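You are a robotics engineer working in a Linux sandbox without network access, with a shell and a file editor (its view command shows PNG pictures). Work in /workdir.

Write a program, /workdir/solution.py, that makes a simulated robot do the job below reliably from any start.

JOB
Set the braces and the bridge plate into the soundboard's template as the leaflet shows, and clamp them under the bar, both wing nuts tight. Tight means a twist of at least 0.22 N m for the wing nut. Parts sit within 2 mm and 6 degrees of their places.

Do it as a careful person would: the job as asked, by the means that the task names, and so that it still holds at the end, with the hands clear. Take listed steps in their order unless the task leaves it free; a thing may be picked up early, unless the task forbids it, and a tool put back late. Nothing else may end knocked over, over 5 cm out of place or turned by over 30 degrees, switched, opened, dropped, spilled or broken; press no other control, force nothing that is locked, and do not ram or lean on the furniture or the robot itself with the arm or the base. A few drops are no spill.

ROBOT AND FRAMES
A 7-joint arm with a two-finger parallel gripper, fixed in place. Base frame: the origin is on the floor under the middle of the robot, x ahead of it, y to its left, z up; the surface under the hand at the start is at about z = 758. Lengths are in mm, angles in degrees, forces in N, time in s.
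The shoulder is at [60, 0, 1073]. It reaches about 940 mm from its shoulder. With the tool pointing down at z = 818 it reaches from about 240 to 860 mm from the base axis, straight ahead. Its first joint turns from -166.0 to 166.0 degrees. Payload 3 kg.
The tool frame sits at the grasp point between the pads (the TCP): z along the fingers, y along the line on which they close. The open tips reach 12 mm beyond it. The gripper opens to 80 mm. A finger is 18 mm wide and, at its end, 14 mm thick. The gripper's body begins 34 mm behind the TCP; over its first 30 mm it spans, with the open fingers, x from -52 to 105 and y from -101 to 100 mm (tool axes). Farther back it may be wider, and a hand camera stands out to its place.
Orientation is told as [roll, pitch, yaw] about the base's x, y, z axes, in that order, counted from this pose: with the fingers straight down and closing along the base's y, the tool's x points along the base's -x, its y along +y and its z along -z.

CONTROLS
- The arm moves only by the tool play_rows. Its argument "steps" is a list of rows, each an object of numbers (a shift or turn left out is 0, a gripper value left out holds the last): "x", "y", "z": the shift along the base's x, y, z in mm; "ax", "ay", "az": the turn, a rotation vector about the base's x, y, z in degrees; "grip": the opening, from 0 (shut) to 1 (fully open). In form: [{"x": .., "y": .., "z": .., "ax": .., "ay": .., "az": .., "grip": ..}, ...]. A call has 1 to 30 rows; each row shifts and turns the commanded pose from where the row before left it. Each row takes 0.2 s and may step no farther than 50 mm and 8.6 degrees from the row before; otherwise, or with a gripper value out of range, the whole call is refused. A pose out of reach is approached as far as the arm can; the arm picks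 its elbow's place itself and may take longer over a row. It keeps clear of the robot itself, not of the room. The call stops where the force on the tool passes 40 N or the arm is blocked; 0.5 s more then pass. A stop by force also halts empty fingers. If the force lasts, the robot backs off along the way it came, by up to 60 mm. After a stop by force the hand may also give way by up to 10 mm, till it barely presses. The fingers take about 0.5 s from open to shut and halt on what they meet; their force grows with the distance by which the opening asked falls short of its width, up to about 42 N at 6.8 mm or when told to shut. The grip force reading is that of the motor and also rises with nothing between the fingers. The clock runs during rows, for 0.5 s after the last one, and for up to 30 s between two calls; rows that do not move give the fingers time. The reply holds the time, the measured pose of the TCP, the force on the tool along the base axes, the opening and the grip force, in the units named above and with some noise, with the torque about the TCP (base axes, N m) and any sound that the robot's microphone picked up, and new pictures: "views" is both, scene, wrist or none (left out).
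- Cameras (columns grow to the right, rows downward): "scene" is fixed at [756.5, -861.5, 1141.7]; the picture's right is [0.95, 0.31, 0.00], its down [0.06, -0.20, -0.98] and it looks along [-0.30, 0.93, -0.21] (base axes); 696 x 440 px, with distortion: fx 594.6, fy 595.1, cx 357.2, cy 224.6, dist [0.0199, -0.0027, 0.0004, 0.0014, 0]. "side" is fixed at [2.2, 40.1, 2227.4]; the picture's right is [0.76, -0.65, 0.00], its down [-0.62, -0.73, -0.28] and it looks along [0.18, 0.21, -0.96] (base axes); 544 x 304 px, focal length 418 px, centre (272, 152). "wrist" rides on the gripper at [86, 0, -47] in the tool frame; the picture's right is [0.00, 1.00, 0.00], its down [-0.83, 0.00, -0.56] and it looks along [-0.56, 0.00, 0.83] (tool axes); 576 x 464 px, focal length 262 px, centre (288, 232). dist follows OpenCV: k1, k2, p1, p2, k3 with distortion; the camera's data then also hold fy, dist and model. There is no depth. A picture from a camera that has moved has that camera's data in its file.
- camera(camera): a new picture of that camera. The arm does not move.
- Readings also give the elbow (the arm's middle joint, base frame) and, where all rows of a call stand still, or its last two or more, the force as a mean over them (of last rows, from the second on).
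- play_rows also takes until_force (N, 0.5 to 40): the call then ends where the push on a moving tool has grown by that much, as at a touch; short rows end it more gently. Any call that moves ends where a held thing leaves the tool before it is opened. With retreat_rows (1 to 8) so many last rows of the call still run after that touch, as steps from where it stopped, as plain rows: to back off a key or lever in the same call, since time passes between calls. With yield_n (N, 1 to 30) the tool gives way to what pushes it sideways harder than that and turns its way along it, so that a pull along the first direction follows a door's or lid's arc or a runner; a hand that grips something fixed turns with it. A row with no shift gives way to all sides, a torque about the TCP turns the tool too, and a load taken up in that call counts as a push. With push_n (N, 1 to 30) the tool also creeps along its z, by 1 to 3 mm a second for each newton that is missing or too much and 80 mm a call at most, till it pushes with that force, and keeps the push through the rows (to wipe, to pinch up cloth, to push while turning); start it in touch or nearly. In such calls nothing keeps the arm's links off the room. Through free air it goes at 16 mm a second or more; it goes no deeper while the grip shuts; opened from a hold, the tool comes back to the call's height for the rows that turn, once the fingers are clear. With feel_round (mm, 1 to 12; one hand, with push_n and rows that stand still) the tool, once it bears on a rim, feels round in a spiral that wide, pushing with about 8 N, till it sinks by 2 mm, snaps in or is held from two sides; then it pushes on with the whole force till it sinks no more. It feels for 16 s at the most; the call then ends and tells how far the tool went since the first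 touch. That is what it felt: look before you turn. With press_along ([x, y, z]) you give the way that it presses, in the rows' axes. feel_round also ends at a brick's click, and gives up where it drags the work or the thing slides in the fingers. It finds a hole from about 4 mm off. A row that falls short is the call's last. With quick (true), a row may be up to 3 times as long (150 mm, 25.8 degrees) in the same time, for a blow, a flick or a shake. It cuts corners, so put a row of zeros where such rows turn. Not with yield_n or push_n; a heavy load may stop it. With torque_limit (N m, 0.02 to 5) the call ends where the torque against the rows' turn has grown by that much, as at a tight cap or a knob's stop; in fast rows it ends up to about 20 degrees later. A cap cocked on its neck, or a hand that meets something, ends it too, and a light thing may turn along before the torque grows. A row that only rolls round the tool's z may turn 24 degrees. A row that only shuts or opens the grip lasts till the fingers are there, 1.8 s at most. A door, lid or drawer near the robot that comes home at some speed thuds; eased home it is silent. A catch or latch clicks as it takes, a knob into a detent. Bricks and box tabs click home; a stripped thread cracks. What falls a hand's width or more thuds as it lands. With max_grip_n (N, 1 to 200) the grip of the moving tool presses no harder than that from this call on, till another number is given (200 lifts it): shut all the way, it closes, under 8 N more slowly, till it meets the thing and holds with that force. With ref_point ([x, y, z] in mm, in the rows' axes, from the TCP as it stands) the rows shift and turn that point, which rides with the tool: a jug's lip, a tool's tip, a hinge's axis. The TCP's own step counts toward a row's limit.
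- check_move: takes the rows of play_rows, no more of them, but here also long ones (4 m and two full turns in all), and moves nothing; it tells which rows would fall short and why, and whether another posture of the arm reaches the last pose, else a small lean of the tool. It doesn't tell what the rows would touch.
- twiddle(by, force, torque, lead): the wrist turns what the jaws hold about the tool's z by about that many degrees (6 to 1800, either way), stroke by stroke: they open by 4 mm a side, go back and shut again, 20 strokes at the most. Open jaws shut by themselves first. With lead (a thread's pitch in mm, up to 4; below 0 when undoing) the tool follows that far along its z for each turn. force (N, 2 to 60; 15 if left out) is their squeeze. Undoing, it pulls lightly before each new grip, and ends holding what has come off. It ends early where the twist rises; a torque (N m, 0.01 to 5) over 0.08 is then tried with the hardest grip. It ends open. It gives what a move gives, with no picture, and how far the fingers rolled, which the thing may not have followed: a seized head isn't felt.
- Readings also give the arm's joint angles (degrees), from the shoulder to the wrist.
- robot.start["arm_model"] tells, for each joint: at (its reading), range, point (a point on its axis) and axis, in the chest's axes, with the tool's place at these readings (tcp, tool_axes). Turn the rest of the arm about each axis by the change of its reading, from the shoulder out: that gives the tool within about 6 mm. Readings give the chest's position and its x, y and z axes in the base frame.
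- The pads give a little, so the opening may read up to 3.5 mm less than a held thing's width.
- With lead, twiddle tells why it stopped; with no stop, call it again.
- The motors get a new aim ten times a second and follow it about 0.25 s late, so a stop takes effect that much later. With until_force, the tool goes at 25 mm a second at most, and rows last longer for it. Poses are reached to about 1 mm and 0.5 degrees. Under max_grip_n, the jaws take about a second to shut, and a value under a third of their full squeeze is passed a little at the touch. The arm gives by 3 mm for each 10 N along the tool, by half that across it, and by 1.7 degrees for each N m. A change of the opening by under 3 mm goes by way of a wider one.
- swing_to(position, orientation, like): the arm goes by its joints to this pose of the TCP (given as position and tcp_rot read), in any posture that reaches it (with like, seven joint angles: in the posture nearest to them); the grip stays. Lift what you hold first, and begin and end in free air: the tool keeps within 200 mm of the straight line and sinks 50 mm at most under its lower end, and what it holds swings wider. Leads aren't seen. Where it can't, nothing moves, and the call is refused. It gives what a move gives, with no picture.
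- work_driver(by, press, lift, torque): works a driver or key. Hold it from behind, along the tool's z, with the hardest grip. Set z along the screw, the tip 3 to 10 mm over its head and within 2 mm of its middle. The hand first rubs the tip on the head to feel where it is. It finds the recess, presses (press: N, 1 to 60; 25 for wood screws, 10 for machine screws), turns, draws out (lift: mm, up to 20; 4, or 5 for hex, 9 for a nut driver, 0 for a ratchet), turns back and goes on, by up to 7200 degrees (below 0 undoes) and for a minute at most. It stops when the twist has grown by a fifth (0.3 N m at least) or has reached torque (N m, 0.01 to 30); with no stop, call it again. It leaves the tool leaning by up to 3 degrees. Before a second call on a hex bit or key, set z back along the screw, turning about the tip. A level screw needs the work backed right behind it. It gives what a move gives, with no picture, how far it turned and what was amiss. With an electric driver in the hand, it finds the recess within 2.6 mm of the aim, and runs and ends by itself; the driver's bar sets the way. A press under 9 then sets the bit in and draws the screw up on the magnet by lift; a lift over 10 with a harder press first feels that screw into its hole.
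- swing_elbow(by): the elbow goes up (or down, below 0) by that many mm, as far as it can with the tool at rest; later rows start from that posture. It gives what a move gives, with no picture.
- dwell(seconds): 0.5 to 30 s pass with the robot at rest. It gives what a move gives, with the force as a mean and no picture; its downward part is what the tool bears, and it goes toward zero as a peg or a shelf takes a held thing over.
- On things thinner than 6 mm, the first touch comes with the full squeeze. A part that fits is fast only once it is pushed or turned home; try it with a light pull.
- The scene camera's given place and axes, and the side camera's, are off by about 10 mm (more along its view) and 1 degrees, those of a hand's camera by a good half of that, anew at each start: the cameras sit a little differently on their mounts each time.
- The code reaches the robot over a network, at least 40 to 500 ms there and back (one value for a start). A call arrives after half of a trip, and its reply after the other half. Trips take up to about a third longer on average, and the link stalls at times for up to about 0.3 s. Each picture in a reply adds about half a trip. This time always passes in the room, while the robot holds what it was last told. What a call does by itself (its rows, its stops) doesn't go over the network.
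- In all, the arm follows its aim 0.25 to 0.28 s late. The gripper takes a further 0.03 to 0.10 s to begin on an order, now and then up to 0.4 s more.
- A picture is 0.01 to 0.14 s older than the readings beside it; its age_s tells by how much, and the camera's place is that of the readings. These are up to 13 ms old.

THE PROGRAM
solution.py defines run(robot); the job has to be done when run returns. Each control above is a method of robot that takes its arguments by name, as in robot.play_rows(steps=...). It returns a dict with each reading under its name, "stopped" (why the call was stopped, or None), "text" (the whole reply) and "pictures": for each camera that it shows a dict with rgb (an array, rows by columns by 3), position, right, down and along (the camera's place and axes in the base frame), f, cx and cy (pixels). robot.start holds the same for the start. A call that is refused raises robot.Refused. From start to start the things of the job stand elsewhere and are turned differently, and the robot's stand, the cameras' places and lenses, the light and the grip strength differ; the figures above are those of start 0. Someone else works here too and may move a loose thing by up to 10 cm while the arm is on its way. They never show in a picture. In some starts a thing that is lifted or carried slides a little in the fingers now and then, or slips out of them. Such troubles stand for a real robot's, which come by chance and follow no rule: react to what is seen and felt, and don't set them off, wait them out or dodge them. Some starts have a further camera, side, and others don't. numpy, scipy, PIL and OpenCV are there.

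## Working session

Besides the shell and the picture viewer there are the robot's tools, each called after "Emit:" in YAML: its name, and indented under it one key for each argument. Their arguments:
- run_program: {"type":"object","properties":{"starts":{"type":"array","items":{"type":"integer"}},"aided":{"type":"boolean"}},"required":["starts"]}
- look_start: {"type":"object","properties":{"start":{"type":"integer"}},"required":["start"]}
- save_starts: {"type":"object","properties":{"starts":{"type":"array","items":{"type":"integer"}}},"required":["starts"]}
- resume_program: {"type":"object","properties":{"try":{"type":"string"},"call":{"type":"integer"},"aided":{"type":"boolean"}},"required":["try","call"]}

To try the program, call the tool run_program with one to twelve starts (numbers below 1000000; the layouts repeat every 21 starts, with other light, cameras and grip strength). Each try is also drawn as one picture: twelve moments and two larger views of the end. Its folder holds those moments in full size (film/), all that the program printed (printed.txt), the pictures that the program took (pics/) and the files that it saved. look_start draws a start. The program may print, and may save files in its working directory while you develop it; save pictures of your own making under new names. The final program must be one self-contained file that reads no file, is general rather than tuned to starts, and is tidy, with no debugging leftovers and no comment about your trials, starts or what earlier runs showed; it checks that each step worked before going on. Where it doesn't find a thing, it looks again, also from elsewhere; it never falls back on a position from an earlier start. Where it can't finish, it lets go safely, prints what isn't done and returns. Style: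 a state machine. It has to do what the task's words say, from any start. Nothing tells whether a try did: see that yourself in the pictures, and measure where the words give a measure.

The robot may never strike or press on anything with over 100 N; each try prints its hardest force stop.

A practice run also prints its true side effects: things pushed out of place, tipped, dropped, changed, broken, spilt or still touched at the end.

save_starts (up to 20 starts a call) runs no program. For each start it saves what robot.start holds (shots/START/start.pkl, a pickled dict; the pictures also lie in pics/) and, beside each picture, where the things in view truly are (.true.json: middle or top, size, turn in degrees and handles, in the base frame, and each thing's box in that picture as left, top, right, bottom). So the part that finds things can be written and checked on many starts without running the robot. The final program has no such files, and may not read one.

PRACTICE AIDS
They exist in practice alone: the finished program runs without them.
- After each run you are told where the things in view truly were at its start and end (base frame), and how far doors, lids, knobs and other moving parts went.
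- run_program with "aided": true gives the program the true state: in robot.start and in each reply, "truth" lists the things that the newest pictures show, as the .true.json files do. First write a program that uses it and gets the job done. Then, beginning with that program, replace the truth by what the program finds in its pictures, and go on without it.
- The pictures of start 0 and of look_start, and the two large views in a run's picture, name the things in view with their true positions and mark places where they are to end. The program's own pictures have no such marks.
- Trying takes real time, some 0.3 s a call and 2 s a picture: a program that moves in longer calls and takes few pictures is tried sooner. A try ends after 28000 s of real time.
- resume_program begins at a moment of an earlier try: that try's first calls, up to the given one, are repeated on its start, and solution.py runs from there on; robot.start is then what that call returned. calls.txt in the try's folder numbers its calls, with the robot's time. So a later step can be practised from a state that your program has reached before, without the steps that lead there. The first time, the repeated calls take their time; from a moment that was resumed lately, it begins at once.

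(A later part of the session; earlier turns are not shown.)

```bash
cd /workdir; ls runs | tail -20; ls runs/068_start357; cat runs/068_start357/log.txt | cut -c1-220 | head -150
```

```text
065_start332
065_start333
065_start334
065_start335
066_start330
066_start335
067_start343
067_start345
067_start346
067_start350
067_start351
067_start354
067_start355
067_start356
068_start357
068_start362
068_start364
068_start366
068_start372
068_start376
calls.txt
film
film.png
joints.txt
log.pkl
log.txt
pics
printed.txt
solution.py
find_board bridge plate t 0.0 pic 1
calibrate bridge plate t 0.0 pic 1
survey bridge plate t 18.8 pic 6
   loose [('wing n', 362, -153, 0, -1), ('wing n', 251, 289, 0, -6), ('flat n', 508, 1, 0, -6), ('clamp ', -99, -193, 0, -4), ('blue-m', -284, 15, 0, 89), ('bridge', 307, 86, 14, 21), ('finger', 390, 178, 0, -6), ('finge
choose bridge plate t 50.4 pic 13
   part [306.91  85.84  14.  ] 21 grasp (array([ 0. ,  0. , 14.2]), 180, array([0., 0.]), 36, np.float64(5.0)) slide False cpu 0
take bridge plate t 50.4 pic 13
   fit take/hover bridge plate [ 1.12 -0.39  0.    0.    0.   -0.02] 0.87 pics [13]
   play take/come_down/come_near/correct {'until_force': 5}  [ 0.31  0.72 -0.49  0.25 -0.03  0.01] F [ 0.35 -0.5  -0.8 ] T [0.0, 0.0, 0.0] gap 36.0
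   play take/come_down/lower {'until_force': 5}  [ 0.38  0.5  -0.09  0.25 -0.03  0.01] F [ 0.35 -0.5  -0.6 ] T [0.02, 0.04, 0.03] gap 36.0
   play take/grip {'max_grip_n': 200}  [ 0.31  0.43 -0.09 -0.07 -0.05  0.01] F [ 0.31 -0.17  0.47] T [0.02, 0.01, 0.02] gap 22.9
carry bridge plate t 71.2 pic 14
   EXC carry/travel the part has left the hand at [257.99  90.23  58.01] gap 0.0 t 73.7 stopped in row 8: the held thing left the tool; the commanded pose is now the measured one
  TROUBLE the part has left the hand
recover bridge plate t 73.7 pic 14
search bridge plate t 75.4 pic 14
   trace bridge plate from [306.91  85.84  14.  ] to [257.52  90.2   43.4 ] 8 -> [274.85  97.43  17.64] [ 7.8   2.88 12.65]  0.21 pics [14, 15, 16]
survey bridge plate t 85.3 pic 17
   fit survey/shows_seated/fit_in_seat bridge plate [ 0.31  0.49 -0.75 -2.86  0.13  0.01] 0.75 pics [25, 24, 26]
   trace bridge plate from [306.91  85.84  14.  ] to [257.52  90.2   43.4 ] 8 -> [269.37  91.37  10.13] [-30.08   3.33  12.81]  0.25 pics [20, 19, 17]
   trace bridge plate from [ 581.16 -150.23    0.  ] to [ 581.16 -150.23    0.  ] 170 -> [ 611.42 -148.37   -0.64] [ -6.46   3.63 179.01]  0.0 pics [18, 19, 17]
   trace bridge plate from [587.48 -80.21   0.  ] to [587.48 -80.21   0.  ] 170 -> [645.67 -80.13   2.93] [-15.73   0.04   0.39]  0.0 pics [19, 18, 17]
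   trace bridge plate from [587.8  -30.23   0.  ] to [587.8  -30.23   0.  ] 170 -> [613.3  -11.58   1.95] [  7.08   6.23 174.49]  0.0 pics [19, 18, 20]
   trace bridge plate from [596.39  59.82   0.  ] to [596.39  59.82   0.  ] 170 -> [626.02  86.08   5.23] [  17.43   -2.46 -178.36]  0.0 pics [19, 18, 20]
   trace bridge plate from [257.35 101.46   0.  ] to [257.35 101.46   0.  ] 170 -> [271.68  90.53  13.89] [-30.26  -0.11  11.18]  0.35 pics [20, 19, 25]
   trace bridge plate from [306.91  85.84   0.  ] to [306.91  85.84   0.  ] 170 -> [272.91  92.4    9.63] [-29.73   3.18  12.79]  0.26 pics [20, 19, 17]
   trace bridge plate from [-230. -130.   24.] to [-130.  -10.   24.] 170 -> [-186.37  -31.52   61.85] [ -4.38 -14.15 100.44]  0.0 pics [24, 23, 25]
   trace bridge plate from [-230.   10.   24.] to [-130.  130.   24.] 170 -> [-95.32 114.24  19.64] [ 2.84 -1.    7.63]  0.0 pics [24, 25, 23]
   trace bridge plate from [-110. -130.   24.] to [-10. -10.  24.] 170 -> [-48.14  12.99  18.81] [11.36 -0.29 89.86]  0.0 pics [25, 24, 26]
   trace bridge plate from [-110.   10.   24.] to [-10. 130.  24.] 170 -> [-48.01  31.58  19.14] [ 3.1  -2.17 88.56]  0.0 pics [25, 24, 26]
   trace bridge plate from [  10. -130.   24.] to [110. -10.  24.] 170 -> [138.2    1.81  20.82] [-2.28  1.3  75.45]  0.0 pics [26, 25, 24]
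   trace bridge plate from [10. 10. 24.] to [110. 130.  24.] 170 -> [-47.1   32.36  20.57] [ 3.65 -1.42 88.98]  0.0 pics [25, 26, 20]
   trace bridge plate from [ 130. -130.   24.] to [230. -10.  24.] 170 -> [136.66  -1.38  21.35] [-0.84  3.69 74.35]  0.0 pics [26, 20, 25]
   trace bridge plate from [130.  10.  24.] to [230. 130.  24.] 170 -> [106.44  83.46  15.83] [14.77  5.48 15.34]  0.0 pics [20, 26, 25]
   loose [('wing n', 362, -154, 0, -2), ('wing n', 251, 289, 0, 173), ('clamp ', -98, -193, 0, -4), ('flat n', 508, 1, 0, -6), ('long t', -410, 104, 0, 69), ('short ', 276, -36, 0, 67), ('finger', 219, -187, 0, -5), ('fi
search bridge plate t 138.1 pic 28
   trace bridge plate from [271.68  90.53  13.89] to [271.68  90.53  13.89] 11 -> [269.19  91.35  10.05] [-29.83   2.67  12.62]  0.38 pics [28, 29, 30]
choose bridge plate t 172.6 pic 31
survey bridge plate t 172.6 pic 31
   fit survey/shows_seated/fit_in_seat bridge plate [ 0.52  0.04 -1.81 -0.48 -0.15  0.05] 0.69 pics [39, 38, 40, 41]
   trace bridge plate from [271.68  90.53  13.89] to [271.68  90.53  13.89] 11 -> [274.85  92.88   9.03] [-30.04   5.66  13.32]  0.36 pics [34, 40, 33]
   trace bridge plate from [ 580.81 -150.83    0.  ] to [ 580.81 -150.83    0.  ] 170 -> [ 610.41 -147.56    1.26] [-18.09   2.91 176.86]  0.0 pics [32, 33, 31]
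   trace bridge plate from [587.43 -80.68   0.  ] to [587.43 -80.68   0.  ] 170 -> [644.86 -80.67   2.69] [-17.84  -0.16   0.61]  0.0 pics [32, 33, 31]
   trace bridge plate from [587.61 -30.38   0.  ] to [587.61 -30.38   0.  ] 170 -> [647.59 -29.67  -0.91] [-29.63   0.96   0.43]  0.0 pics [33, 32, 34]
   trace bridge plate from [596.25  59.7    0.  ] to [596.25  59.7    0.  ] 170 -> [632.18  90.3    4.69] [   9.65   -3.56 -169.1 ]  0.0 pics [33, 32, 34]
   trace bridge plate from [251.58  97.15   0.  ] to [251.58  97.15   0.  ] 170 -> [271.07  92.61   9.19] [-30.18   8.27  16.32]  0.35 pics [34, 40, 33]
   trace bridge plate from [306.91  85.84   0.  ] to [306.91  85.84   0.  ] 170 -> [273.62  92.53   9.54] [-30.09   4.1   12.85]  0.36 pics [34, 33, 40]
   trace bridge plate from [-230. -130.   24.] to [-130.  -10.   24.] 170 -> [-110.5   -17.24   22.24] [-29.8  -12.42 113.36]  0.0 pics [38, 35, 37]
   trace bridge plate from [-230.   10.   24.] to [-130.  130.   24.] 170 -> [-101.64  113.8    20.31] [-3.5  -2.84 14.89]  0.0 pics [38, 37, 35]
   trace bridge plate from [-110. -130.   24.] to [-10. -10.  24.] 170 -> [ -71.42 -119.9    25.35] [   0.38   -4.61 -179.41]  0.0 pics [38, 41, 40]
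   trace bridge plate from [-110.   10.   24.] to [-10. 130.  24.] 170 -> [-97.51 112.56  22.89] [ 1.66 -4.37  8.39]  0.0 pics [39, 38, 37]
   trace bridge plate from [  10. -130.   24.] to [110. -10.  24.] 170 -> [137.74   4.78  27.55] [-10.99  -7.16 102.22]  0.0 pics [40, 39, 41]
   trace bridge plate from [10. 10. 24.] to [110. 130.  24.] 170 -> [145.62  -0.74  21.92] [-12.68  -0.36  89.83]  0.0 pics [39, 40, 38]
   trace bridge plate from [ 130. -130.   24.] to [230. -10.  24.] 170 -> [145.6   -0.55  22.48] [-14.48   0.19  89.91]  0.0 pics [40, 39, 31]
   trace bridge plate from [130.  10.  24.] to [230. 130.  24.] 170 -> [261.79  91.96  14.58] [-8.44  7.02 23.54]  0.13 pics [40, 34, 39]
   loose [('wing n', 362, -153, 0, -2), ('flat n', 508, 1, 0, 174), ('finger', 336, -73, 0, -81), ('long t', -410, 104, 0, 69), ('finger', 390, 178, 0, -6), ('finger', 219, -187, 0, -5), ('blue-m', -284, 15, 0, 89), ('fi
search bridge plate t 223.1 pic 42
   trace bridge plate from [274.85  92.88   9.03] to [274.85  92.88   9.03] 13 -> [274.33  92.52   9.84] [-29.74   3.02  12.65]  0.45 pics [42, 43, 44]
choose bridge plate t 258.4 pic 45
   part [274.33  92.52   9.84] 13 grasp (array([-25.  ,   0.  ,   6.35]), 180, array([0., 0.]), 38, np.float64(10.2)) slide False cpu 1
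take bridge plate t 258.4 pic 45
   fit take/hover bridge plate [ 0.75 -0.31 -0.    0.    0.    0.01] 0.21 pics [45]
   play take/come_down/come_near/correct {'until_force': 5}  [-0.27 -0.37  0.64 -0.07  0.09  0.17] F [-0.64 -0.78 -0.1 ] T [0.0, 0.02, 0.01] gap 37.7
   play take/come_down/lower {'until_force': 5} in row 5: TOUCH [-0.83  0.62  2.37 -0.07  0.09  0.17] F [-0.07  0.21  0.2 ] T [0.02, -0.01, 0.01] gap 37.7
   play take/come_down/correct {'until_force': 5}  [ 0.44  0.34  1.53 -0.1  -0.22 -0.12] F [-0.14 -0.42  4.6 ] T [-0.12, 0.09, 0.0] gap 38.3
   play take/grip {'max_grip_n': 200}  [ 1.08 -0.02  1.53 -0.03 -0.51 -0.22] F [ 0.57 -0.78  3.92] T [-0.06, -0.14, -0.03] gap 4.5
  TROUBLE the bridge plate is not between the fingers
recover bridge plate t 271.9 pic 46
search bridge plate t 276.2 pic 46
   trace bridge plate from [274.33  92.52   9.84] to [274.33  92.52   9.84] 13 -> [278.67 104.83  20.59] [10.27 -0.07 12.5 ]  0.0 pics [46, 47, 48]
survey bridge plate t 286.2 pic 49
   fit survey/shows_seated/fit_in_seat bridge plate [ 0.13  0.34 -0.7  -2.96 -0.2   0.15] 0.69 pics [57, 56, 59, 58]
   trace bridge plate from [274.33  92.52   9.84] to [274.33  92.52   9.84] 13 -> [280.8   94.39   3.36] [-35.55   0.    19.79]  0.09 pics [52, 51, 57]
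   trace bridge plate from [ 581.19 -150.32    0.  ] to [ 581.19 -150.32    0.  ] 170 -> [ 611.79 -148.05    0.92] [  -8.71   -0.27 -179.91]  0.0 pics [50, 51, 49]
   trace bridge plate from [587.86 -80.26   0.  ] to [587.86 -80.26   0.  ] 170 -> [645.27 -80.17   3.26] [-16.36   0.27   0.43]  0.0 pics [51, 50, 49]
   trace bridge plate from [321.6  -12.64   0.  ] to [321.6  -12.64   0.  ] 170 -> [316.06 -55.61   6.29] [-5.68  6.52 23.49]  0.0 pics [52, 51, 58]
   trace bridge plate from [587.44 -30.11   0.  ] to [587.44 -30.11   0.  ] 170 -> [542.54 -11.67   9.04] [-10.41   0.63 -17.95]  0.0 pics [51, 50, 49]
   trace bridge plate from [596.21  59.83   0.  ] to [596.21  59.83   0.  ] 170 -> [637.43 105.29  -9.43] [-5.93 -0.77 -0.52]  0.0 pics [51, 50, 52]
   trace bridge plate from [278.67  98.33   0.  ] to [278.67  98.33   0.  ] 170 -> [279.64  93.56   4.94] [-42.01   2.77  18.08]  0.16 pics [52, 51, 57]
   trace bridge plate from [-230. -130.   24.] to [-130.  -10.   24.] 170 -> [-122.6    16.03   21.43] [-0.75 -0.82 93.79]  0.0 pics [56, 57, 55]
   trace bridge plate from [-230.   10.   24.] to [-130.  130.   24.] 170 -> [-90.5  114.72  20.23] [-0.71 -2.08  3.64]  0.0 pics [56, 57, 55]
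   trace bridge plate from [-110. -130.   24.] to [-10. -10.  24.] 170 -> [-16.93 -39.    22.84] [ 3.1  -3.43 24.72]  0.0 pics [57, 56, 58]
   trace bridge plate from [-110.   10.   24.] to [-10. 130.  24.] 170 -> [-69.05 117.07  17.95] [ 0.93 -1.89 -9.23]  0.0 pics [57, 56, 55]
   trace bridge plate from [  10. -130.   24.] to [110. -10.  24.] 170 -> [136.97   0.28  20.06] [-5.3   2.24 73.25]  0.0 pics [58, 57, 56]
   trace bridge plate from [10. 10. 24.] to [110. 130.  24.] 170 -> [101.32  81.91  17.68] [ 2.55  8.49 20.4 ]  0.0 pics [57, 58, 52]
   trace bridge plate from [ 130. -130.   24.] to [230. -10.  24.] 170 -> [ 246.7  -102.5    13.72] [ 8.33  8.15 60.55]  0.0 pics [58, 52, 57]
   trace bridge plate from [130.  10.  24.] to [230. 130.  24.] 170 -> [101.84  80.96  18.11] [ 5.56  8.38 19.11]  0.0 pics [52, 58, 57]
   loose [('wing n', 251, 289, 0, -6), ('flat n', 508, 1, 0, -6), ('wing n', 362, -154, 0, 0), ('blue-m', -284, 15, 0, 89), ('finger', 390, 178, 0, -6), ('finger', 449, -161, 0, -44), ('short ', 250, -116, 0, 66), ('fing
search bridge plate t 339.0 pic 60
   trace bridge plate from [279.64  93.56   4.94] to [279.64  93.56   4.94] 18 -> [274.06  99.54  12.45] [-2.08  6.65  8.63]  0.0 pics [60, 61, 62]
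choose bridge plate t 372.4 pic 63
survey bridge plate t 372.4 pic 63
   fit survey/shows_seated/fit_in_seat bridge plate [ 0.34  0.16 -1.83 -1.18  0.07  0.08] 0.75 pics [71, 70, 72, 73]
   trace bridge plate from [279.64  93.56   4.94] to [279.64  93.56   4.94] 18 -> [264.25  86.3   13.48] [-13.47   8.67  28.97]  0.0 pics [66, 72, 65]
   trace bridge plate from [ 580.88 -150.71    0.  ] to [ 580.88 -150.71    0.  ] 170 -> [ 612.92 -148.75   -0.01] [  -1.86    1.01 -179.93]  0.0 pics [64, 65, 63]
   trace bridge plate from [587.67 -80.87   0.  ] to [587.67 -80.87   0.  ] 170 -> [644.94 -80.77   2.98] [-18.66   0.17   0.58]  0.0 pics [64, 65, 63]
   trace bridge plate from [321.66 -12.8    0.  ] to [321.66 -12.8    0.  ] 170 -> [315.04  -6.5   -3.39] [-10.79  -2.68 131.62]  0.0 pics [66, 72, 63]
   trace bridge plate from [586.09 -30.38   0.  ] to [586.09 -30.38   0.  ] 170 -> [632.81 -35.61   1.5 ] [-20.96   1.28   8.59]  0.0 pics [65, 64, 66]
   trace bridge plate from [596.37  59.6    0.  ] to [596.37  59.6    0.  ] 170 -> [634.41 101.13  -6.47] [-4.65  0.05  0.1 ]  0.0 pics [65, 64, 66]
   trace bridge plate from [275.74  95.82   0.  ] to [275.74  95.82   0.  ] 170 -> [269.08 103.32  11.99] [-14.27 -13.05 176.21]  0.0 pics [66, 72, 65]
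   trace bridge plate from [-230. -130.   24.] to [-130.  -10.   24.] 170 -> [-128.12   21.93   24.4 ] [-2.41  2.8  85.42]  0.0 pics [70, 67, 69]
   trace bridge plate from [-230.   10.   24.] to [-130.  130.   24.] 170 -> [-88.53 115.42  19.88] [ 0.24 -2.45  2.15]  0.0 pics [70, 69, 67]
   trace bridge plate from [-110. -130.   24.] to [-10. -10.  24.] 170 -> [-45.44 -31.93  21.69] [ 2.66  5.87 95.79]  0.0 pics [70, 73, 72]
   trace bridge plate from [-110.   10.   24.] to [-10. 130.  24.] 170 -> [-94.58 113.47  23.2 ] [-0.27 -4.9   6.32]  0.0 pics [71, 70, 69]
   trace bridge plate from [  10. -130.   24.] to [110. -10.  24.] 170 -> [145.58  -4.07  22.64] [-15.04   0.21  89.79]  0.0 pics [72, 71, 73]
   trace bridge plate from [10. 10. 24.] to [110. 130.  24.] 170 -> [129.51  82.99  24.  ] [  0.     0.   -16.99]  0.0 pics [71, 72, 70]
   trace bridge plate from [ 130. -130.   24.] to [230. -10.  24.] 170 -> [145.6   -0.03  22.57] [-15.71   0.29  89.8 ]  0.0 pics [72, 71, 63]
   trace bridge plate from [130.  10.  24.] to [230. 130.  24.] 170 -> [115.74  81.42  21.74] [-25.32  -4.07  -4.42]  0.0 pics [72, 66, 63]
   loose [('wing n', 362, -154, 0, 0), ('flat n', 508, 1, 0, -6), ('long t', -410, 104, 0, 69), ('wide s', -437, -143, 0, -38), ('finger', 390, 178, 0, -6), ('clamp ', -98, -193, 0, -4), ('finger', 219, -187, 0, -5), ('s
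search bridge plate t 422.6 pic 74
   trace bridge plate from [264.25  86.3   13.48] to [264.25  86.3   13.48] 29 -> [271.36 101.28   9.71] [-3.52  8.71 11.76]  0.0 pics [74, 75, 76]
choose bridge plate t 458.9 pic 77
survey bridge plate t 458.9 pic 77
   fit survey/shows_seated/fit_in_seat bridge plate [ 0.32  0.52 -0.88 -3.15 -0.36  0.02] 0.65 pics [85, 84, 86]
   trace bridge plate from [264.25  86.3   13.48] to [264.25  86.3   13.48] 29 -> [232.82  37.74  20.28] [-10.68  19.21  75.69]  0.0 pics [80, 79, 86]
   trace bridge plate from [587.43 -81.04   0.  ] to [587.43 -81.04   0.  ] 170 -> [644.81 -81.35   6.15] [  18.44   -1.35 -179.27]  0.0 pics [78, 79]
   trace bridge plate from [321.65 -12.76   0.  ] to [321.65 -12.76   0.  ] 170 -> [317.05 -56.38   2.31] [-2.01  3.58 23.92]  0.0 pics [79, 80, 77]
   trace bridge plate from [587.28 -30.05   0.  ] to [587.28 -30.05   0.  ] 170 -> [545.19 -10.11   9.53] [ -8.37   3.4  -21.46]  0.0 pics [79, 78]
   trace bridge plate from [595.95  59.97   0.  ] to [595.95  59.97   0.  ] 170 -> [622.01  87.65   8.16] [   5.64   -0.29 -179.61]  0.0 pics [79, 78]
   trace bridge plate from [275.65  95.97   0.  ] to [275.65  95.97   0.  ] 170 -> [273.65  91.86  -0.66] [ 0.36  5.25 30.23]  0.0 pics [80, 79, 86]
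   trace bridge plate from [-230. -130.   24.] to [-130.  -10.   24.] 170 -> [-184.56  -40.92   54.46] [ 13.69 -22.61 104.34]  0.0 pics [84, 85, 81]
   trace bridge plate from [-230.   10.   24.] to [-130.  130.   24.] 170 -> [-99.18 112.07  23.64] [ 3.62 -5.39  9.76]  0.0 pics [84, 85, 83]
   trace bridge plate from [-110. -130.   24.] to [-10. -10.  24.] 170 -> [-47.63  31.83  19.8 ] [ 3.01 -0.13 90.16]  0.0 pics [84, 85, 87]
   trace bridge plate from [-110.   10.   24.] to [-10. 130.  24.] 170 -> [-103.54  113.92   19.17] [-9.19  2.57 19.49]  0.0 pics [85, 84, 86]
   trace bridge plate from [  10. -130.   24.] to [110. -10.  24.] 170 -> [47.04  6.19 22.9 ] [-3.14  2.67 21.65]  0.0 pics [86, 87, 84]
   trace bridge plate from [10. 10. 24.] to [110. 130.  24.] 170 -> [-46.45  34.78  19.19] [-1.38 -0.69 87.76]  0.0 pics [85, 86, 80]
   trace bridge plate from [ 130. -130.   24.] to [230. -10.  24.] 170 -> [146.81  -1.06  24.62] [-1.25  0.13 90.03]  0.0 pics [86, 80, 77]
   trace bridge plate from [130.  10.  24.] to [230. 130.  24.] 170 -> [103.74  81.19  19.79] [ 4.15  0.65 18.59]  0.0 pics [80, 86, 79]
   loose [('wing n', 251, 289, 0, -7), ('flat n', 508, 1, 0, -6), ('wide s', -437, -143, 0, -38), ('finger', 390, 179, 0, -6), ('finger', 219, -187, 0, -5), ('blue-m', -284, 15, 0, 89), ('long t', -410, 104, 0, 69), ('fi
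search bridge plate t 509.0 pic 88
   trace bridge plate from [232.82  37.74  20.28] to [232.82  37.74  20.28] 76 -> [268.98  87.74  11.07] [ 6.06  7.84 28.77]  0.14 pics [88, 89, 90]
choose bridge plate t 540.6 pic 91
finish bridge plate t 540.6 pic 91
```

```bash
cd /workdir; cat dev/src/10_model.py dev/src/35_trace.py
```

```text
"""Dry fit of a soundboard: set the bridge plate and the braces, then clamp them under the bar.

Lengths are in mm and angles in degrees. Poses are 4 x 4 matrices. Once the hand camera is
calibrated they are given in the board frame: its origin lies on the bench under the middle of
the work board, x points to the neck end, y to the side of the red dot, and z up.
"""
from collections import namedtuple
from contextlib import suppress
from dataclasses import dataclass, replace
from functools import cache, cached_property
from itertools import product

import cv2
import numpy as np
from numpy.linalg import inv, norm
from scipy.ndimage import gaussian_filter1d, map_coordinates
from scipy.optimize import least_squares
from scipy.spatial.transform import Rotation


class Trouble(Exception):
    """A step did not work."""


# ---------------------------------------------------------------------------- geometry

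def pose(x=0.0, y=0.0, z=0.0, yaw=0.0, pitch=0.0, roll=0.0):
    matrix = np.eye(4)
    matrix[:3, :3] = Rotation.from_euler('xyz', [roll, pitch, yaw], degrees=True).as_matrix()
    matrix[:3, 3] = x, y, z
    return matrix


def motion(step):
    """The pose of a shift and a rotation vector, given as six numbers."""
    matrix = np.eye(4)
    matrix[:3, :3] = Rotation.from_rotvec(step[3:], degrees=True).as_matrix()
    matrix[:3, 3] = step[:3]
    return matrix


def step_between(start, end):
    """The shift and the rotation vector from one pose to another, in their common frame."""
    turn = Rotation.from_matrix(end[:3, :3] @ start[:3, :3].T).as_rotvec(degrees=True)
    return np.r_[end[:3, 3] - start[:3, 3], turn]


def stepped(start, step):
    """The inverse of step_between."""
    end = motion(step)
    end[:3, :3] = end[:3, :3] @ start[:3, :3]
    end[:3, 3] += start[:3, 3]
    return end


def raised(start, height):
    return pose(z=height) @ start


def apply(matrix, points):
    return np.asarray(points, float) @ matrix[:3, :3].T + matrix[:3, 3]


def bearing(vector):
    return float(np.degrees(np.arctan2(vector[1], vector[0])))


def wrap(angle):
    return (angle + 180) % 360 - 180


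def rectangle(length, width):
    return np.array([[-1, -1], [1, -1], [1, 1], [-1, 1]]) * [length / 2, width / 2]


def circle(radius, corners):
    angles = np.arange(corners) * 2 * np.pi / corners
    return radius * np.c_[np.cos(angles), np.sin(angles)]


def at_height(points, z):
    return np.c_[points, np.broadcast_to(z, len(points))]


def lattice(xs, ys, zs, spacing):
    """Points that fill a box."""
    axes = [np.linspace(low, high, int(np.ceil((high - low) / spacing)) + 1)
            for low, high in (xs, ys, zs)]
    return np.stack(np.meshgrid(*axes), -1).reshape(-1, 3)


class Prism:
    """A convex polygon drawn out along a vector."""

    def __init__(self, polygon, extent):
        polygon = np.asarray(polygon, float)
        n = len(polygon)
        self.corners = np.r_[polygon, polygon + extent]
        faces = [range(n), range(n, 2 * n)]
        faces += [(i, (i + 1) % n, n + (i + 1) % n, n + i) for i in range(n)]
        self.faces = [self.corners[list(face)] for face in faces]
        normals = []
        for face in self.faces:
            normal = np.cross(face[1] - face[0], face[2] - face[1])
            outward = np.sign(normal @ (face.mean(0) - self.corners.mean(0)))
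            normals.append(normal * outward / norm(normal))
        self.normals = np.array(normals)
        # Each edge: its two corners and its two faces.
        self.edges = [edge for i in range(n) for edge in (
            (i, (i + 1) % n, 0, 2 + i), (n + i, n + (i + 1) % n, 1, 2 + i),
            (i, n + i, 2 + i, 2 + (i - 1) % n))]

    def moved(self, matrix):
        polygon, far_end = np.split(apply(matrix, self.corners), 2)
        return Prism(polygon, far_end[0] - polygon[0])


def slab(outline, bottom, top):
    return Prism(at_height(outline, bottom), (0, 0, top - bottom))


def upright(profile, width):
    """A prism whose profile stands in the x-z plane."""
    return Prism([(x, -width / 2, z) for x, z in profile], (0, width, 0))


# ---------------------------------------------------------------------------- the kit

@dataclass(frozen=True, eq=False)
class Kind:
    """A kind of part. Its frame: x along its length, the origin in the middle of its underside."""
    name: str
    length: float
    width: float
    height: float
    solids: tuple
    colour: str = 'spruce'
    mark: str = None
    toppled_from: 'Kind' = None
    tilt: float = 0.0       # of a toppled nut's axis, from the vertical toward x

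    def top(self, x):
        """Its height at x along its length."""
        if self.colour != 'spruce' or self.toppled_from:
            return self.height
        half = self.length / 2
        return float(np.interp(abs(x), [half - taper(self.length), half], [self.height, BRACE_END]))


def taper(length):
    return min(38.0, 0.3 * length)


def brace_profile(length, height):
    end, flat = length / 2, length / 2 - taper(length)
    return np.array([(-end, 0), (end, 0), (end, BRACE_END), (flat, height), (-flat, height),
                     (-end, BRACE_END)])


def brace(name, length, width, height, mark=None):
    solids = [upright(brace_profile(length, height), width)]
    if mark:
        solids.append(slab(rectangle(16, width) + (MARK_X, 0), height - 6, height))
    return Kind(name, length, width, height, tuple(solids), mark=mark)


def set_down(solids, turn):
    """A turn, raised so that the solids turned by it touch the floor."""
    return raised(turn, -min(apply(turn, solid.corners)[:, 2].min() for solid in solids))


def toppled_nut(tilt, roll):
    turn = set_down(NUT.solids, pose(roll=roll) @ pose(pitch=tilt) @ pose(z=-HUB_HEIGHT, yaw=90))
    solids = tuple(solid.moved(turn) for solid in NUT.solids)
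    size = np.ptp(np.concatenate([solid.corners for solid in solids]), axis=0)
    return Kind(NUT.name, *np.round(size).astype(int).tolist(), solids, NUT.colour, None, NUT, tilt)


@cache
def postures(kind):
    """A kind of part, upright and as it may lie after a fall.

    A tall brace lies on its side (its foot toward -y) or on its back. A nut lies on both wings or on
    one, or stands on their tips.
    """
    if kind is NUT:
        return [kind, toppled_nut(123, 0), toppled_nut(90, 20), toppled_nut(90, -20), toppled_nut(180, 0)]
    if kind.colour != 'spruce' or kind.width > kind.height:
        return [kind]
    name, length, width, height = kind.name, kind.length, kind.width, kind.height
    on_side = slab(brace_profile(length, height) - (0, height / 2), 0, width)
    on_back = upright((0, height) - brace_profile(length, height), width)
    return [kind, Kind(name, length, height, width, (on_side,), toppled_from=kind),
            Kind(name, length, width, height, (on_back,), toppled_from=kind)]


def plate_outline(margin=0.0):
    long, short = 60 + margin * 2.41, 36 + margin * 0.41
    return np.array([(-long, -12 - margin), (long, -12 - margin),
                     (short, 12 + margin), (-short, 12 + margin)])


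def wing(side):
    return upright([(side * x, z) for x, z in
                    [(7, 0.8), (11.8, 3.1), (18.9, 12.3), (18.5, 18.5), (14, 18.9), (7, 9.6)]], 2.8)


BRACE_END = 7.0
MARK_X, NOTCH_X, NOTCH_DEPTH = 66.0, 30.0, 8.0
HUB_HEIGHT = 9.5
RED = brace('red-marked cross brace', 230, 8, 16, 'red')
BLUE = brace('blue-marked cross brace', 230, 8, 16, 'blue')
SHOULDER = brace('wide shoulder brace', 160, 12, 16)
LONG_BAR = brace('long tone bar', 150, 8, 16)
SHORT_BAR = brace('short tone bar', 118, 8, 16)
GRAFT = brace('flat neck graft', 96, 18, 9)
FINGER = brace('finger brace', 40, 7, 13)
PLATE = Kind('bridge plate', 120, 24, 5, (slab(plate_outline(), 0, 5),), 'red')
CLAMP = Kind('clamp bar', 434, 28, 18, (slab(rectangle(434, 28), 0, 18),), 'brown')
NUT = Kind('wing nut', 38, 16, 19, (slab(circle(8, 12), 0, HUB_HEIGHT), wing(1), wing(-1)), 'steel')
REST = Kind('bridge plate rest', 100, 36, 14,
            (slab(rectangle(100, 36), 0, 4),
             *(slab(rectangle(5, 28) + (x, 0), 4, 14) for x in (-26, 26))), 'brown')

LEAFLET_SLOPE = 0.51
BOARD_TOP, SLOT_FLOOR, TEMPLATE_TOP, BLOCK_TOP, STUD_TOP = 18.0, 20.5, 24.0, 36.2, 68.0
SLOT_PLAY = 0.5
STUD_X = (-202.0, 202.0)
BOARD_SIZE = (450, 284)
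FIXTURE = [slab(rectangle(*BOARD_SIZE), 0, BOARD_TOP),
           *(slab(rectangle(24, 28) + (x, 0), BOARD_TOP, BLOCK_TOP) for x in STUD_X),
           *(slab(circle(4, 8) + (x, 0), BLOCK_TOP, STUD_TOP) for x in STUD_X)]
HALF_TEMPLATE = np.array([(-175, 30), (-171, 60), (-150, 99), (-120, 122), (-90, 129), (-50, 127), (-25, 117),
                          (25, 87), (48, 82), (120, 96), (148, 89), (166, 71), (174, 35)])
TEMPLATE = np.r_[HALF_TEMPLATE, HALF_TEMPLATE[::-1] * (1, -1)]
SOUND_HOLE = circle(34, 24) + (76, 0)
THREAD_PITCH = 1.25
DOTS = {'red': np.array([60, 59.5, TEMPLATE_TOP]), 'blue': np.array([60, -59.5, TEMPLATE_TOP])}
CROSSING = np.array([18.05, 0.0])

# The leaflet's order. Within its last step for braces the low graft goes first, since a finger
# does not fit between the two.
SLOTS = [
    (PLATE, pose(-48, 0, SLOT_FLOOR, -90)),
    (RED, pose(-3.16, -21.21, SLOT_FLOOR, 45)),
    (BLUE, pose(-3.16, 21.21, SLOT_FLOOR, -45)),
    (LONG_BAR, pose(-98, 6, SLOT_FLOOR, -75)),
    (SHORT_BAR, pose(-130, -14, SLOT_FLOOR, -72)),
    (FINGER, pose(-30.7, 92.7, SLOT_FLOOR, 45)),
    (FINGER, pose(-2.44, 64.43, SLOT_FLOOR, 45)),
    (FINGER, pose(-30.7, -92.7, SLOT_FLOOR, -45)),
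    (FINGER, pose(-2.44, -64.43, SLOT_FLOOR, -45)),
    (GRAFT, pose(153.1, 0, SLOT_FLOOR, 90)),
    (SHOULDER, pose(126.1, 0, SLOT_FLOOR, 90)),
]
CLAMP_SEAT = pose(z=BLOCK_TOP)


@dataclass(eq=False)
class Thing:
    """A part as it was last seen."""
    kind: Kind
    pose: np.ndarray

    @property
    def corners(self):
        return [apply(self.pose, solid.corners) for solid in self.kind.solids]

    @property
    def stance(self):
        """Its pose without any tilt about its length, as it will be between the pads."""
        middle, axis = pose(z=self.kind.height / 2), self.pose[:3, 0]
        pitch = -np.degrees(np.arcsin(axis[2]))
        return pose(*(self.pose @ middle)[:3, 3], bearing(axis), pitch) @ inv(middle)

    @property
    def underside(self):
        x, y = self.kind.length / 2, self.kind.width / 2
        return apply(self.pose, lattice((-x, x), (-y, y), (0, 0), 4))


# ---------------------------------------------------------------------------- the hand

DOWN = np.diag([-1.0, 1.0, -1.0, 1.0])
NOMINAL_MOUNT = np.array([[0, -0.8267, -0.5626, 85.7], [1, 0, 0, 0],
                          [0, -0.5626, 0.8267, -47.3], [0, 0, 0, 1]])
FULL_GAP = 80.0
TIP = 12.2
PAD_HALF_WIDTH = 9.0
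# Sections of a finger: z, its inner and its outer face from the pad, and half of its width.
FINGER_LEVELS = [(TIP, 0, 14, 9), (-7, 0, 15, 9), (-26, 4, 28, 11), (-45, 0, 28, 12)]


def hand_pose(x, y, z, heading, pitch=0.0, roll=0.0):
    """The tool pointing down, its camera looking toward the heading."""
    return pose(x, y, z, heading, pitch, roll) @ DOWN


def heading_and_lean(tool):
    """Splits a tool pose into a turn about the vertical and a lean (a rotation vector)."""
    axis = np.cross([0, 0, -1.0], tool[:3, 2])
    lean = axis / max(norm(axis), 1e-9) * np.degrees(np.arccos(np.clip(-tool[2, 2], -1, 1)))
    level = Rotation.from_rotvec(-lean, degrees=True).apply(-tool[:3, 0])
    return bearing(level), lean


def finger_blocks(gap):
    """Convex pieces that enclose the two fingers, as corner points in the tool frame."""
    return [np.array([(sx * half, side * (gap / 2 + y), z) for z, inner, outer, half in pair
                      for y in (inner, outer) for sx in (-1, 1)])
            for side in (-1, 1) for pair in zip(FINGER_LEVELS, FINGER_LEVELS[1:])]


# ---------------------------------------------------------------------------- a strayed part

EDGE_BINS = 12
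ANYHOW = (2, 2, 2, 3, 2, 3)
NEAR_SEAT = (1.5, 1.5, 2, 2, 2, 1)
# Poses tried, their spreads in mm, the blur in pixels, and how many are kept.
SEARCH_ROUNDS = [(30000, (2, 5, 10, 20), 3, 100), (6000, (1, 2, 5), 2, 20), (3000, (0.5, 1), 1.5, 6)]


def edge_distances(view):
    """Distances to the nearest edge, as one picture for each direction, one below the other."""
    smooth = cv2.GaussianBlur(view.lab * np.float32((1, 2, 2)), (0, 0), 0.8)
    across, down = (cv2.Sobel(smooth, cv2.CV_32F, *order) for order in ((1, 0), (0, 1)))
    channel = (across ** 2 + down ** 2).argmax(2)[..., None]
    across, down = (np.take_along_axis(slope, channel, 2)[..., 0] for slope in (across, down))
    edges = cv2.Canny(across.astype(np.int16), down.astype(np.int16), 10, 20, L2gradient=True) > 0
    direction = np.degrees(np.arctan2(across, -down))
    askew = [np.abs(wrap(2 * direction - 360 * k / EDGE_BINS)) > 36 for k in range(EDGE_BINS)]
    return np.concatenate([cv2.distanceTransform(np.uint8(~edges | mask), cv2.DIST_L2, 5) for mask in askew])


def settle(kind, places, terrain):
    """The poses in which a part would rest on the terrain at some places (x, y, yaw)."""
    along = np.linspace(3 - kind.length / 2, kind.length / 2 - 3, max(kind.length // 6, 9))
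    axes = np.c_[np.cos(np.radians(places[:, 2])), np.sin(np.radians(places[:, 2]))]
    ground = sample(terrain, places[:, None, :2] + along[:, None] * axes[:, None] - MAP_ORIGIN)
    slopes = np.linspace(-1, 1, 21) * np.abs(np.linspace(-1, 1, 21)) * min(0.6, 40 / kind.length)
    heights = np.array([(ground - slope * along).max(1) + abs(slope) for slope in slopes])
    pitch = -np.degrees(np.arctan(slopes[heights.argmin(0)]))
    poses = np.tile(np.eye(4), (len(places), 1, 1))
    poses[:, :3, :3] = Rotation.from_euler('yz', np.c_[pitch, places[:, 2]], degrees=True).as_matrix()
    poses[:, :3, 3] = np.c_[places[:, :2], heights.min(0)]
    return poses


def can_rest(thing, terrain):
    """Whether a thing is fairly level, below the studs' tops and no deeper than a slot allows."""
    points = apply(thing.pose, lattice(np.array([-0.5, 0.5]) * thing.kind.length, (0, 0), (0, 0), 2))
    sunk = np.median(sample(terrain, points[:, :2] - MAP_ORIGIN) - points[:, 2])
    return thing.pose[2, 2] > 0.7 and thing.pose[2, 3] < STUD_TOP + 4 and sunk < 5.5


def edge_merit(kind, poses, views, distances, blur):
    """How near the rim of a part's top comes to edges in the views, for many poses."""
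    points, tangents, _, _ = outline(Thing(kind, np.eye(4)), (0, 0, 1e4))
    sides = [np.flatnonzero(side) for side in four_sides(kind, points, tangents)]
    shares = []
    for side in (side[::len(side) // 6 + 1] for side in sides):
        rim, ahead = (np.swapaxes(poses[:, :3, :3] @ local.T + poses[:, :3, 3:], 1, 2)
                      for local in (points[side], points[side] + tangents[side]))
        near, seen = 0.1, 1
        for view, distance in zip(views, distances):
            pixels = view.project(rim)
            shown = sample(view.open_area, pixels)
            right, down = np.moveaxis(view.project(ahead) - pixels, -1, 0)
            direction = np.round(np.arctan2(down, right) / np.pi * EDGE_BINS) % EDGE_BINS
            pixels[..., 1] += direction * len(view.rgb)
            near += np.sum(shown / (1 + (sample(distance, pixels) / blur) ** 2), axis=1)
            seen += shown.sum(1)
        shares.append(near / seen)
    return np.sqrt(shares[0] * shares[1]) * shares[2] * shares[3]


def trace(kind, trail, views, terrain):
    """Searches round a trail of poses for a part at rest. Returns it and its support."""
    chance = np.random.default_rng(0)
    ground = cv2.dilate(terrain, np.ones((7, 7)))
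    distances = [edge_distances(view) for view in views]
    step = np.array([1, 1, 115 / kind.length])
    found = []
    for posture in postures(kind):
        places = np.array([(*place[:2, 3], bearing(place[:3, 0]) + flip) for place in trail
                           for flip in ((0, 180) if posture.toppled_from else (0,))])
        for count, spreads, blur, keep in SEARCH_ROUNDS:
            scatter = chance.normal(size=(count, 3)) * chance.choice(spreads, (count, 1))
            places = chance.choice(places, count) + scatter * step
            poses = settle(posture, places, ground)
            order = np.argsort(-edge_merit(posture, poses, views, distances, blur))
            distinct = np.unique(np.round(places[order] / (6 * step)), axis=0, return_index=True)[1]
            best = order[np.sort(distinct)[:keep]]
            places, poses = places[best], poses[best]
        found += [fit(Thing(posture, place), views, ANYHOW, (5, 3, 2, 1.5)) for place in (*poses, trail[-1])]
    found = [(thing, support * (kind is NUT or min(2 * filling(thing, views), 1)) *
              (can_rest(thing, terrain) and not is_empty_slot(thing, views))) for thing, support in found]
    thing, support = max(found, key=lambda pair: pair[1] * (pair[0].pose[2, 2] ** 4 if kind is NUT else 1))
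    if thing.kind.mark:
        ways = [thing, Thing(kind, thing.pose @ pose(yaw=180))]
        thing = max(ways, key=lambda way: hue(kind.mark, core(way)[1], views))
    return thing, support


def hue(colour, points, views):
    """How strongly some points show red or blue."""
    pixels = [sample(view.log_rgb, view.project(points))[view.shows(points)] for view in views]
    red, green, blue = np.concatenate([np.zeros((1, 3)), *pixels]).mean(0)
    return red - green if colour == 'red' else blue - red


def is_empty_slot(thing, views):
    """The plate's slot has nearly the plate's own outline, but not its colour."""
    return thing.kind is PLATE and hue(PLATE.colour, core(thing)[0], views) < 0.45


def fit_in_seat(kind, seat, views):
    """Looks for a part in or near a seat. Returns it and its support."""
    thing, support = fit(Thing(kind, seat), views, NEAR_SEAT, (7, 4, 2, 1.5))
    return thing, 0.0 if is_empty_slot(thing, views) else support
```

```bash
cd /workdir; cat dev/src/60_job.py | head -330
```

```text
# ---------------------------------------------------------------------------- the job

# Poses of the hand: x, y, z, heading, pitch.
CALIBRATION_POSES = [(0, -40, 250, 90, 15), (-30, -20, 170, 170, 10), (40, 0, 140, 90, 28),
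                     (40, -70, 130, 90, -10), (100, -20, 170, 10, 10)]
SURVEY_POSES = [(250, -170, 250, 90, 12), (460, -170, 250, 80, 12), (450, 60, 250, 70, 12),
                (260, 70, 250, 80, 12), (-240, -150, 250, 90, 12), (-400, -150, 250, 105, 12),
                (-330, 40, 250, 110, 12)]
BOARD_POSES = [(-110, -50, 170, 90, 18), (0, 40, 170, 90, 18), (110, -50, 170, 90, 18),
               (0, -170, 170, 90, 12)]
SEARCH_SHIFTS = [(0, 0, 0, 0, 0), (50, 40, -40, -25, 5), (-50, 40, -40, 25, 5)]
NOTCH_TRIALS = (0, 0, 0.5, -0.5, 0, 1, -1, 0.5, -0.5, 1.5, -1.5, 0, 2, -2, 1, -1, 2.7, -2.7)
PARKING_POSE = (0, -60, 330, 90, 0)
LOOKING_GAP = 70.0
TURNING_GAP = 50.0
MAX_MISSES = 2
MAX_SETBACKS = 10
MAX_ROUNDS = 16
MAX_STROKES = 20
NUT_SEAT = BLOCK_TOP + CLAMP.height
TIGHT = 0.4
LIGHT_GRIP, FULL_GRIP = 7, 200


def seats_for(kind, seat):
    """The poses in which a part fits its seat."""
    yaws = range(0, 360, 30) if kind is NUT else (0,) if kind.mark or kind is PLATE else (0, 180)
    return [seat @ pose(yaw=yaw) for yaw in yaws]


def offset_from(thing, seat):
    """How far the ends and the top of a part are from a seat at most, along x, y and z."""
    kind = thing.kind
    points = [(-kind.length / 2, 0, 0), (kind.length / 2, 0, 0), (0, 0, kind.height)]
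    return np.abs(apply(thing.pose, points) - apply(seat, points)).max(0)


def is_seated(thing, seat):
    kind = thing.kind
    if kind is NUT or kind.toppled_from:
        return False
    return min(offset_from(thing, way).max() for way in seats_for(kind, seat)) < (3 if kind is CLAMP else 1.8)


def shows_seated(thing, views):
    """Whether some views show a part in the seat that it is meant to have."""
    seen, support = fit_in_seat(thing.kind, thing.pose, views)
    return support > 0.45 and is_seated(seen, thing.pose)


def approach_height(kind):
    """How high above its seat a part is clear of what it has to go into."""
    return {BLUE: 23, CLAMP: STUD_TOP - BLOCK_TOP + 8}.get(kind, 10)


class Job:
    """A state machine. Each state is a method that does its work and returns the next state."""

    def __init__(self, robot):
        self.arm = Arm(robot)
        self.steps = [*SLOTS, (CLAMP, CLAMP_SEAT), *((NUT, pose(x, 0, STUD_TOP)) for x in STUD_X)]
        self.slack_nuts = []    # the nuts on the studs that have yet to be found tight
        self.bench = None
        self.views = []
        self.part = self.grasp = self.slide = None
        self.hold = None        # the tool's pose in the frame of the part that it holds
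        self.trail = []         # poses round which the part in work is to be looked for
        self.sources = {}       # for each kind, where a part of it was lifted from
        self.in_doubt = False   # whether the parts in the slots need a look
        self.suspects = []      # those of them that did not look seated
        self.misses = 0         # how often the part could not be gripped where it now lies
        self.setbacks = self.rounds = self.surveys = 0

    def run(self):
        state = self.find_board
        while state:
            try:
                state = state()
            except Exception as trouble:    # whatever has gone wrong, the hand has to be cleared
                print(f'{state.__name__}: {trouble}')
                self.setbacks += 1
                if state == self.finish:
                    break
                state = self.recover if self.setbacks <= MAX_SETBACKS else self.finish
        undone = [kind.name for kind, _ in self.steps] + ['tightening a wing nut'] * len(self.slack_nuts)
        if undone:
            print('Not done:', ', '.join(undone))

    # ------------------------------------------------------------------------ helpers

    @property
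    def held(self):
        return Thing(self.part.kind, self.arm.tool @ inv(self.hold))

    def travel(self, goal, gap=None):
        """Takes the hand to a pose, gently if it holds something."""
        arm = self.arm
        hand = np.r_[BODY_POINTS, finger_points(round(arm.gap)), finger_points(gap or 0)]
        if self.bench is None:
            path = arc(arm.aim, goal, arm.shoulder)
        elif self.hold is None:
            path = plan_route(arm.aim, goal, self.bench.room(), arm.shoulder, hand, 45)
        else:
            load = Thing(self.part.kind, inv(self.hold)).underside
            path = plan_route(arm.aim, goal, self.bench.room(), arm.shoulder, np.r_[hand, load], 20)
            self.trail += [tool @ inv(self.hold) for tool in path]
        arm.follow(path, [gap])
        arm.raise_elbow()

    def look_from(self, poses):
        views = []
        for tool in poses:
            self.travel(drawn_in(tool, self.arm.shoulder, self.bench and self.bench.room()), FULL_GAP)
            views.append(self.arm.look())
        return views

    def look_round(self, place, span, sides=(-55, 55)):
        """Views from above of a stretch of some length along a pose's x axis.

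        For a nut the camera faces the middle of the board, so that neither board nor bar hides it.
        """
        heading = bearing(place[:3, 3] - self.arm.shoulder) + 45
        if self.steps[0][0] is NUT:
            heading += np.clip(wrap(bearing(-place[:3, 3]) - heading), -120, 120)
        else:
            heading += wrap(2 * (bearing(place[:3, 0]) - heading)) / 2
        return self.look_from([pose(*place[:3, 3], heading) @
                               hand_pose(15 - 0.2 * span + 40 * (side == 0), side, 60 + 0.3 * span, 0)
                               for side in sides])

    def hover(self, hold):
        """Comes above a way to touch the part, and makes sure that it is still there unless it is hidden."""
        tool, room, fingers = self.part.stance @ hold, self.bench.room(), finger_points(LOOKING_GAP)
        height = next((h for h in (50, 65) if room.admits(raised(tool, h), fingers, 5)), 80)
        self.trail = [self.part.pose]
        self.travel(raised(tool, height), LOOKING_GAP)
        view = self.arm.look()
        slack = (0, 1, 0, 0, 0, 1) if self.part.kind is CLAMP else (1.5, 1.5, 0, 0, 0, 2)
        seen, support = fit(self.part, [view], slack, (6, 3, 1.5))
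        if self.part.kind is NUT:
            wings = wing_contrasts(seen.pose, [view])
            support *= wings[[-1, 0, 1]].max() > 0.65 / (1 + self.setbacks) * wings.max()
        line_of_sight = np.linspace(self.part.corners[0].mean(0), view.eye, 50)
        if support >= 0.15 / (1 if self.part.kind is NUT else 1 + self.setbacks):
            self.part.pose = seen.pose
            self.surveys = 0
        elif room.headroom(line_of_sight, 3) > 0:
            raise Trouble(f'the {self.part.kind.name} is not where it was')
        return self.part.stance @ hold

    def come_near(self, tool, gap):
        """Sets the opening, and comes down to just above all that lies round the fingers' goal."""
        arm = self.arm
        above = raised(tool, 6 - self.bench.room().headroom(apply(tool, finger_points(gap)), 8))
        arm.set_gap(gap)
        arm.follow([*line(arm.aim, above, 20), above])
        arm.correct(above, 0.7)

    def come_down(self, tool, gap):
        self.come_near(tool, gap)
        self.arm.lower(tool[2, 3], 5, 5)
        if self.arm.tool[2, 3] > tool[2, 3] + 3:
            raise Trouble('something is in the way of the fingers')
        self.arm.correct(tool, 0.9)

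    def check_grip(self):
        if not -3.6 < self.arm.gap - self.grasp.width < (4 if self.grasp.aside else 1.5):
            raise Trouble(f'the {self.part.kind.name} is not between the fingers')

    def let_go(self):
        self.trail, self.hold = [self.held.pose], None
        self.arm.set_gap(self.grasp.width + 2 * RELEASE_SLACK)
        self.arm.rise(40)

    def step_done(self, thing):
        self.bench.seated.append(thing)
        self.steps.pop(0)
        self.trail = []
        self.misses = self.setbacks = self.rounds = 0

    def candidates(self):
        """The loose things that the next step can use."""
        return [thing for thing in self.bench.loose if thing.kind in postures(self.steps[0][0])]

    # ------------------------------------------------------------------------ looking

    def find_board(self):
        arm = self.arm
        azimuth = bearing(arm.tool[:3, 3] - arm.shoulder)
        board = spot_board(arm.first_view) if not self.setbacks else None
        for radius, turn in product((420, 540), (0, 35, -35, 70, -70, 105, -105)):
            if board is not None:
                break
            place = arm.shoulder + apply(pose(yaw=azimuth + turn), (radius, 0, 0))
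            self.travel(hand_pose(*place, azimuth + turn, 10))
            board = spot_board(arm.look())
        if board is None:
            raise Trouble('the template is not seen')
        arm.adopt(board, arm.stated_mount)
        return self.calibrate

    def calibrate(self):
        self.views = self.look_from([hand_pose(*numbers) for numbers in CALIBRATION_POSES])
        self.arm.adopt(*calibrate(self.views, self.arm.board))
        return self.survey

    def survey(self):
        """Looks over the whole bench, each time from other places."""
        shift = SEARCH_SHIFTS[self.surveys % len(SEARCH_SHIFTS)]
        poses = SURVEY_POSES + (BOARD_POSES if self.bench else [])
        views = self.views + self.look_from([hand_pose(*np.add(numbers, shift)) for numbers in poses])
        self.views = []
        self.surveys += 1
        self.bench = self.bench or Bench(views)
        wanted = [kind for kind, _ in self.steps]
        self.bench.update(views, wanted)
        if len(self.candidates()) == wanted.count(wanted[0]):
            return self.choose
        seated = Thing(*self.steps[0])
        near = views_of(seated, views)
        found = [(seated, 1)] if seated.kind is not NUT and near and shows_seated(seated, near) else []
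        for trail in filter(None, [self.trail, *self.bench.leads()]):
            near = near_views(views, np.mean([place[:3, 3] for place in trail], axis=0))
            if len(near) > 1:
                found.append(trace(wanted[0], trail, near, self.bench.ground()))
        found = [(thing, support) for thing, support in found if not self.bench.has_seated(thing)]
        if not found:
            return self.choose
        self.part = max(found, key=lambda pair: pair[1])[0]
        self.trail = [self.part.pose]
        return self.search

    def search(self):
        """Looks closely round the trail for the next step's part."""
        kind, seat = self.steps[0]
        points = np.array([place[:3, 3] for place in self.trail])
        middle = pose(*points.mean(0)[:2], min(points[:, 2].min(), 30), bearing(self.trail[-1][:3, 0]))
        span = min(kind.length + norm(np.ptp(points[:, :2], axis=0)) + 30, 330)
        views = self.look_round(middle, span, (-70, 0, 70))
        self.bench.loose = [thing for thing in self.bench.loose if thing is not self.part]
        terrain = self.bench.ground()
        thing, support = trace(kind, self.trail, views, terrain)
        if kind is not NUT and norm((middle - seat)[:2, 3]) < 60:
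            in_seat, its_support = fit_in_seat(kind, seat, views)
            if its_support > support - 0.05 and can_rest(in_seat, terrain):
                thing, support = in_seat, its_support
        found = support > (0.3 if kind is NUT else 0.45)
        if found:
            self.bench.add(thing)
        return self.choose if found or self.surveys else self.survey

    def choose(self):
        """Picks the part for the next step, and the way to get hold of it."""
        self.rounds += 1
        if self.rounds > MAX_ROUNDS or not self.steps + self.slack_nuts:
            return self.finish
        self.arm.unwind(hand_pose(*PARKING_POSE))
        if self.slack_nuts:
            return self.run_nut_down
        kind, seat = self.steps[0]
        seats, shoulder = seats_for(kind, seat), self.arm.shoulder
        rooms = {thing: self.bench.room(thing) for thing in self.candidates()}
        for thing in rooms:
            if is_seated(thing, seat):
                self.bench.loose.remove(thing)
                self.step_done(Thing(kind, seat))
                return self.choose
        if self.suspects:
            return self.reopen
        if not rooms:
            print(f'The {kind.name} is not found.')
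            return self.survey if self.surveys < len(SEARCH_SHIFTS) else self.finish
        if self.in_doubt:
            return self.inspect
        goals = {thing: goals_for(thing, seats, room, shoulder) for thing, room in rooms.items()}
        grasps = {thing: plan_grasp(thing, goals[thing], room, shoulder) for thing, room in rooms.items()}
        self.part = min(grasps, key=lambda thing: (
            thing.pose[2, 3] < 5, grasps[thing].cost if grasps[thing] else np.inf))
        self.grasp = grasps[self.part]
        if self.grasp and self.grasp.cost < EASY + max(5 - 3 * self.setbacks, 0) and self.misses < MAX_MISSES:
            return self.take
        return self.make_room(goals[self.part], rooms[self.part])

    def make_room(self, goals, room):
        """Without an easy grasp, a part that has fallen is rather lifted aside, any other slid."""
        part, shoulder, floor = self.part, self.arm.shoulder, self.bench.floor(self.part)
        has_fallen = part.pose[2, 3] > BOARD_TOP - 2 or part.kind.toppled_from
        stopovers = [place for place in clearings(part.kind, room)
                     if plan_grasp(Thing(part.kind, place), goals, room, shoulder, EASY)]

        def ease(moved):
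            grasp = (plan_grasp(moved, goals, room, shoulder, EASY) or
                     has_fallen and plan_detour(moved, stopovers, room, shoulder, EASY))
            return grasp and EASY - grasp.cost

        def remoteness(thing):
            place = thing.pose[:2, 3]
            return norm(place - shoulder[:2]) - sample(room.elbowroom, place[None] - MAP_ORIGIN)[0]

        limit = self.grasp.cost if self.grasp else np.inf
        self.grasp = plan_detour(part, stopovers, room, shoulder, limit) or self.grasp
        if self.grasp and has_fallen and self.misses < MAX_MISSES:
            return self.take
        self.slide = plan_slide(part, room, floor, shoulder, ease, bold=not self.grasp or self.setbacks > 0)
        if not self.slide and self.grasp:
            return self.take
        for gain in (45, 15):
            self.slide = self.slide or plan_slide(part, room, floor, shoulder, lambda moved: max(
                remoteness(part) - remoteness(moved) - gain, 0))
        if not self.slide:
            raise Trouble(f'the hand has no room at the {part.kind.name}')
        return self.slide_clear

    def inspect(self):
        """Looks over the parts in the slots. Once the bar is on, all but the finger braces lie under it."""
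        views = self.look_from([hand_pose(*numbers) for numbers in BOARD_POSES])
        bar_is_on = self.steps[0][0] is NUT
        self.suspects = [thing for thing in self.bench.seated
                         if (thing.kind is FINGER or not bar_is_on) and not shows_seated(thing, views)]
        self.in_doubt = False
        return self.choose

    def reopen(self):
        """Goes back to the step of a part that may have left its slot."""
        self.part = self.suspects.pop()
        self.bench.seated.remove(self.part)
        self.steps.insert(0, (self.part.kind, self.part.pose))
        self.trail = [self.part.pose]
        return self.search
```

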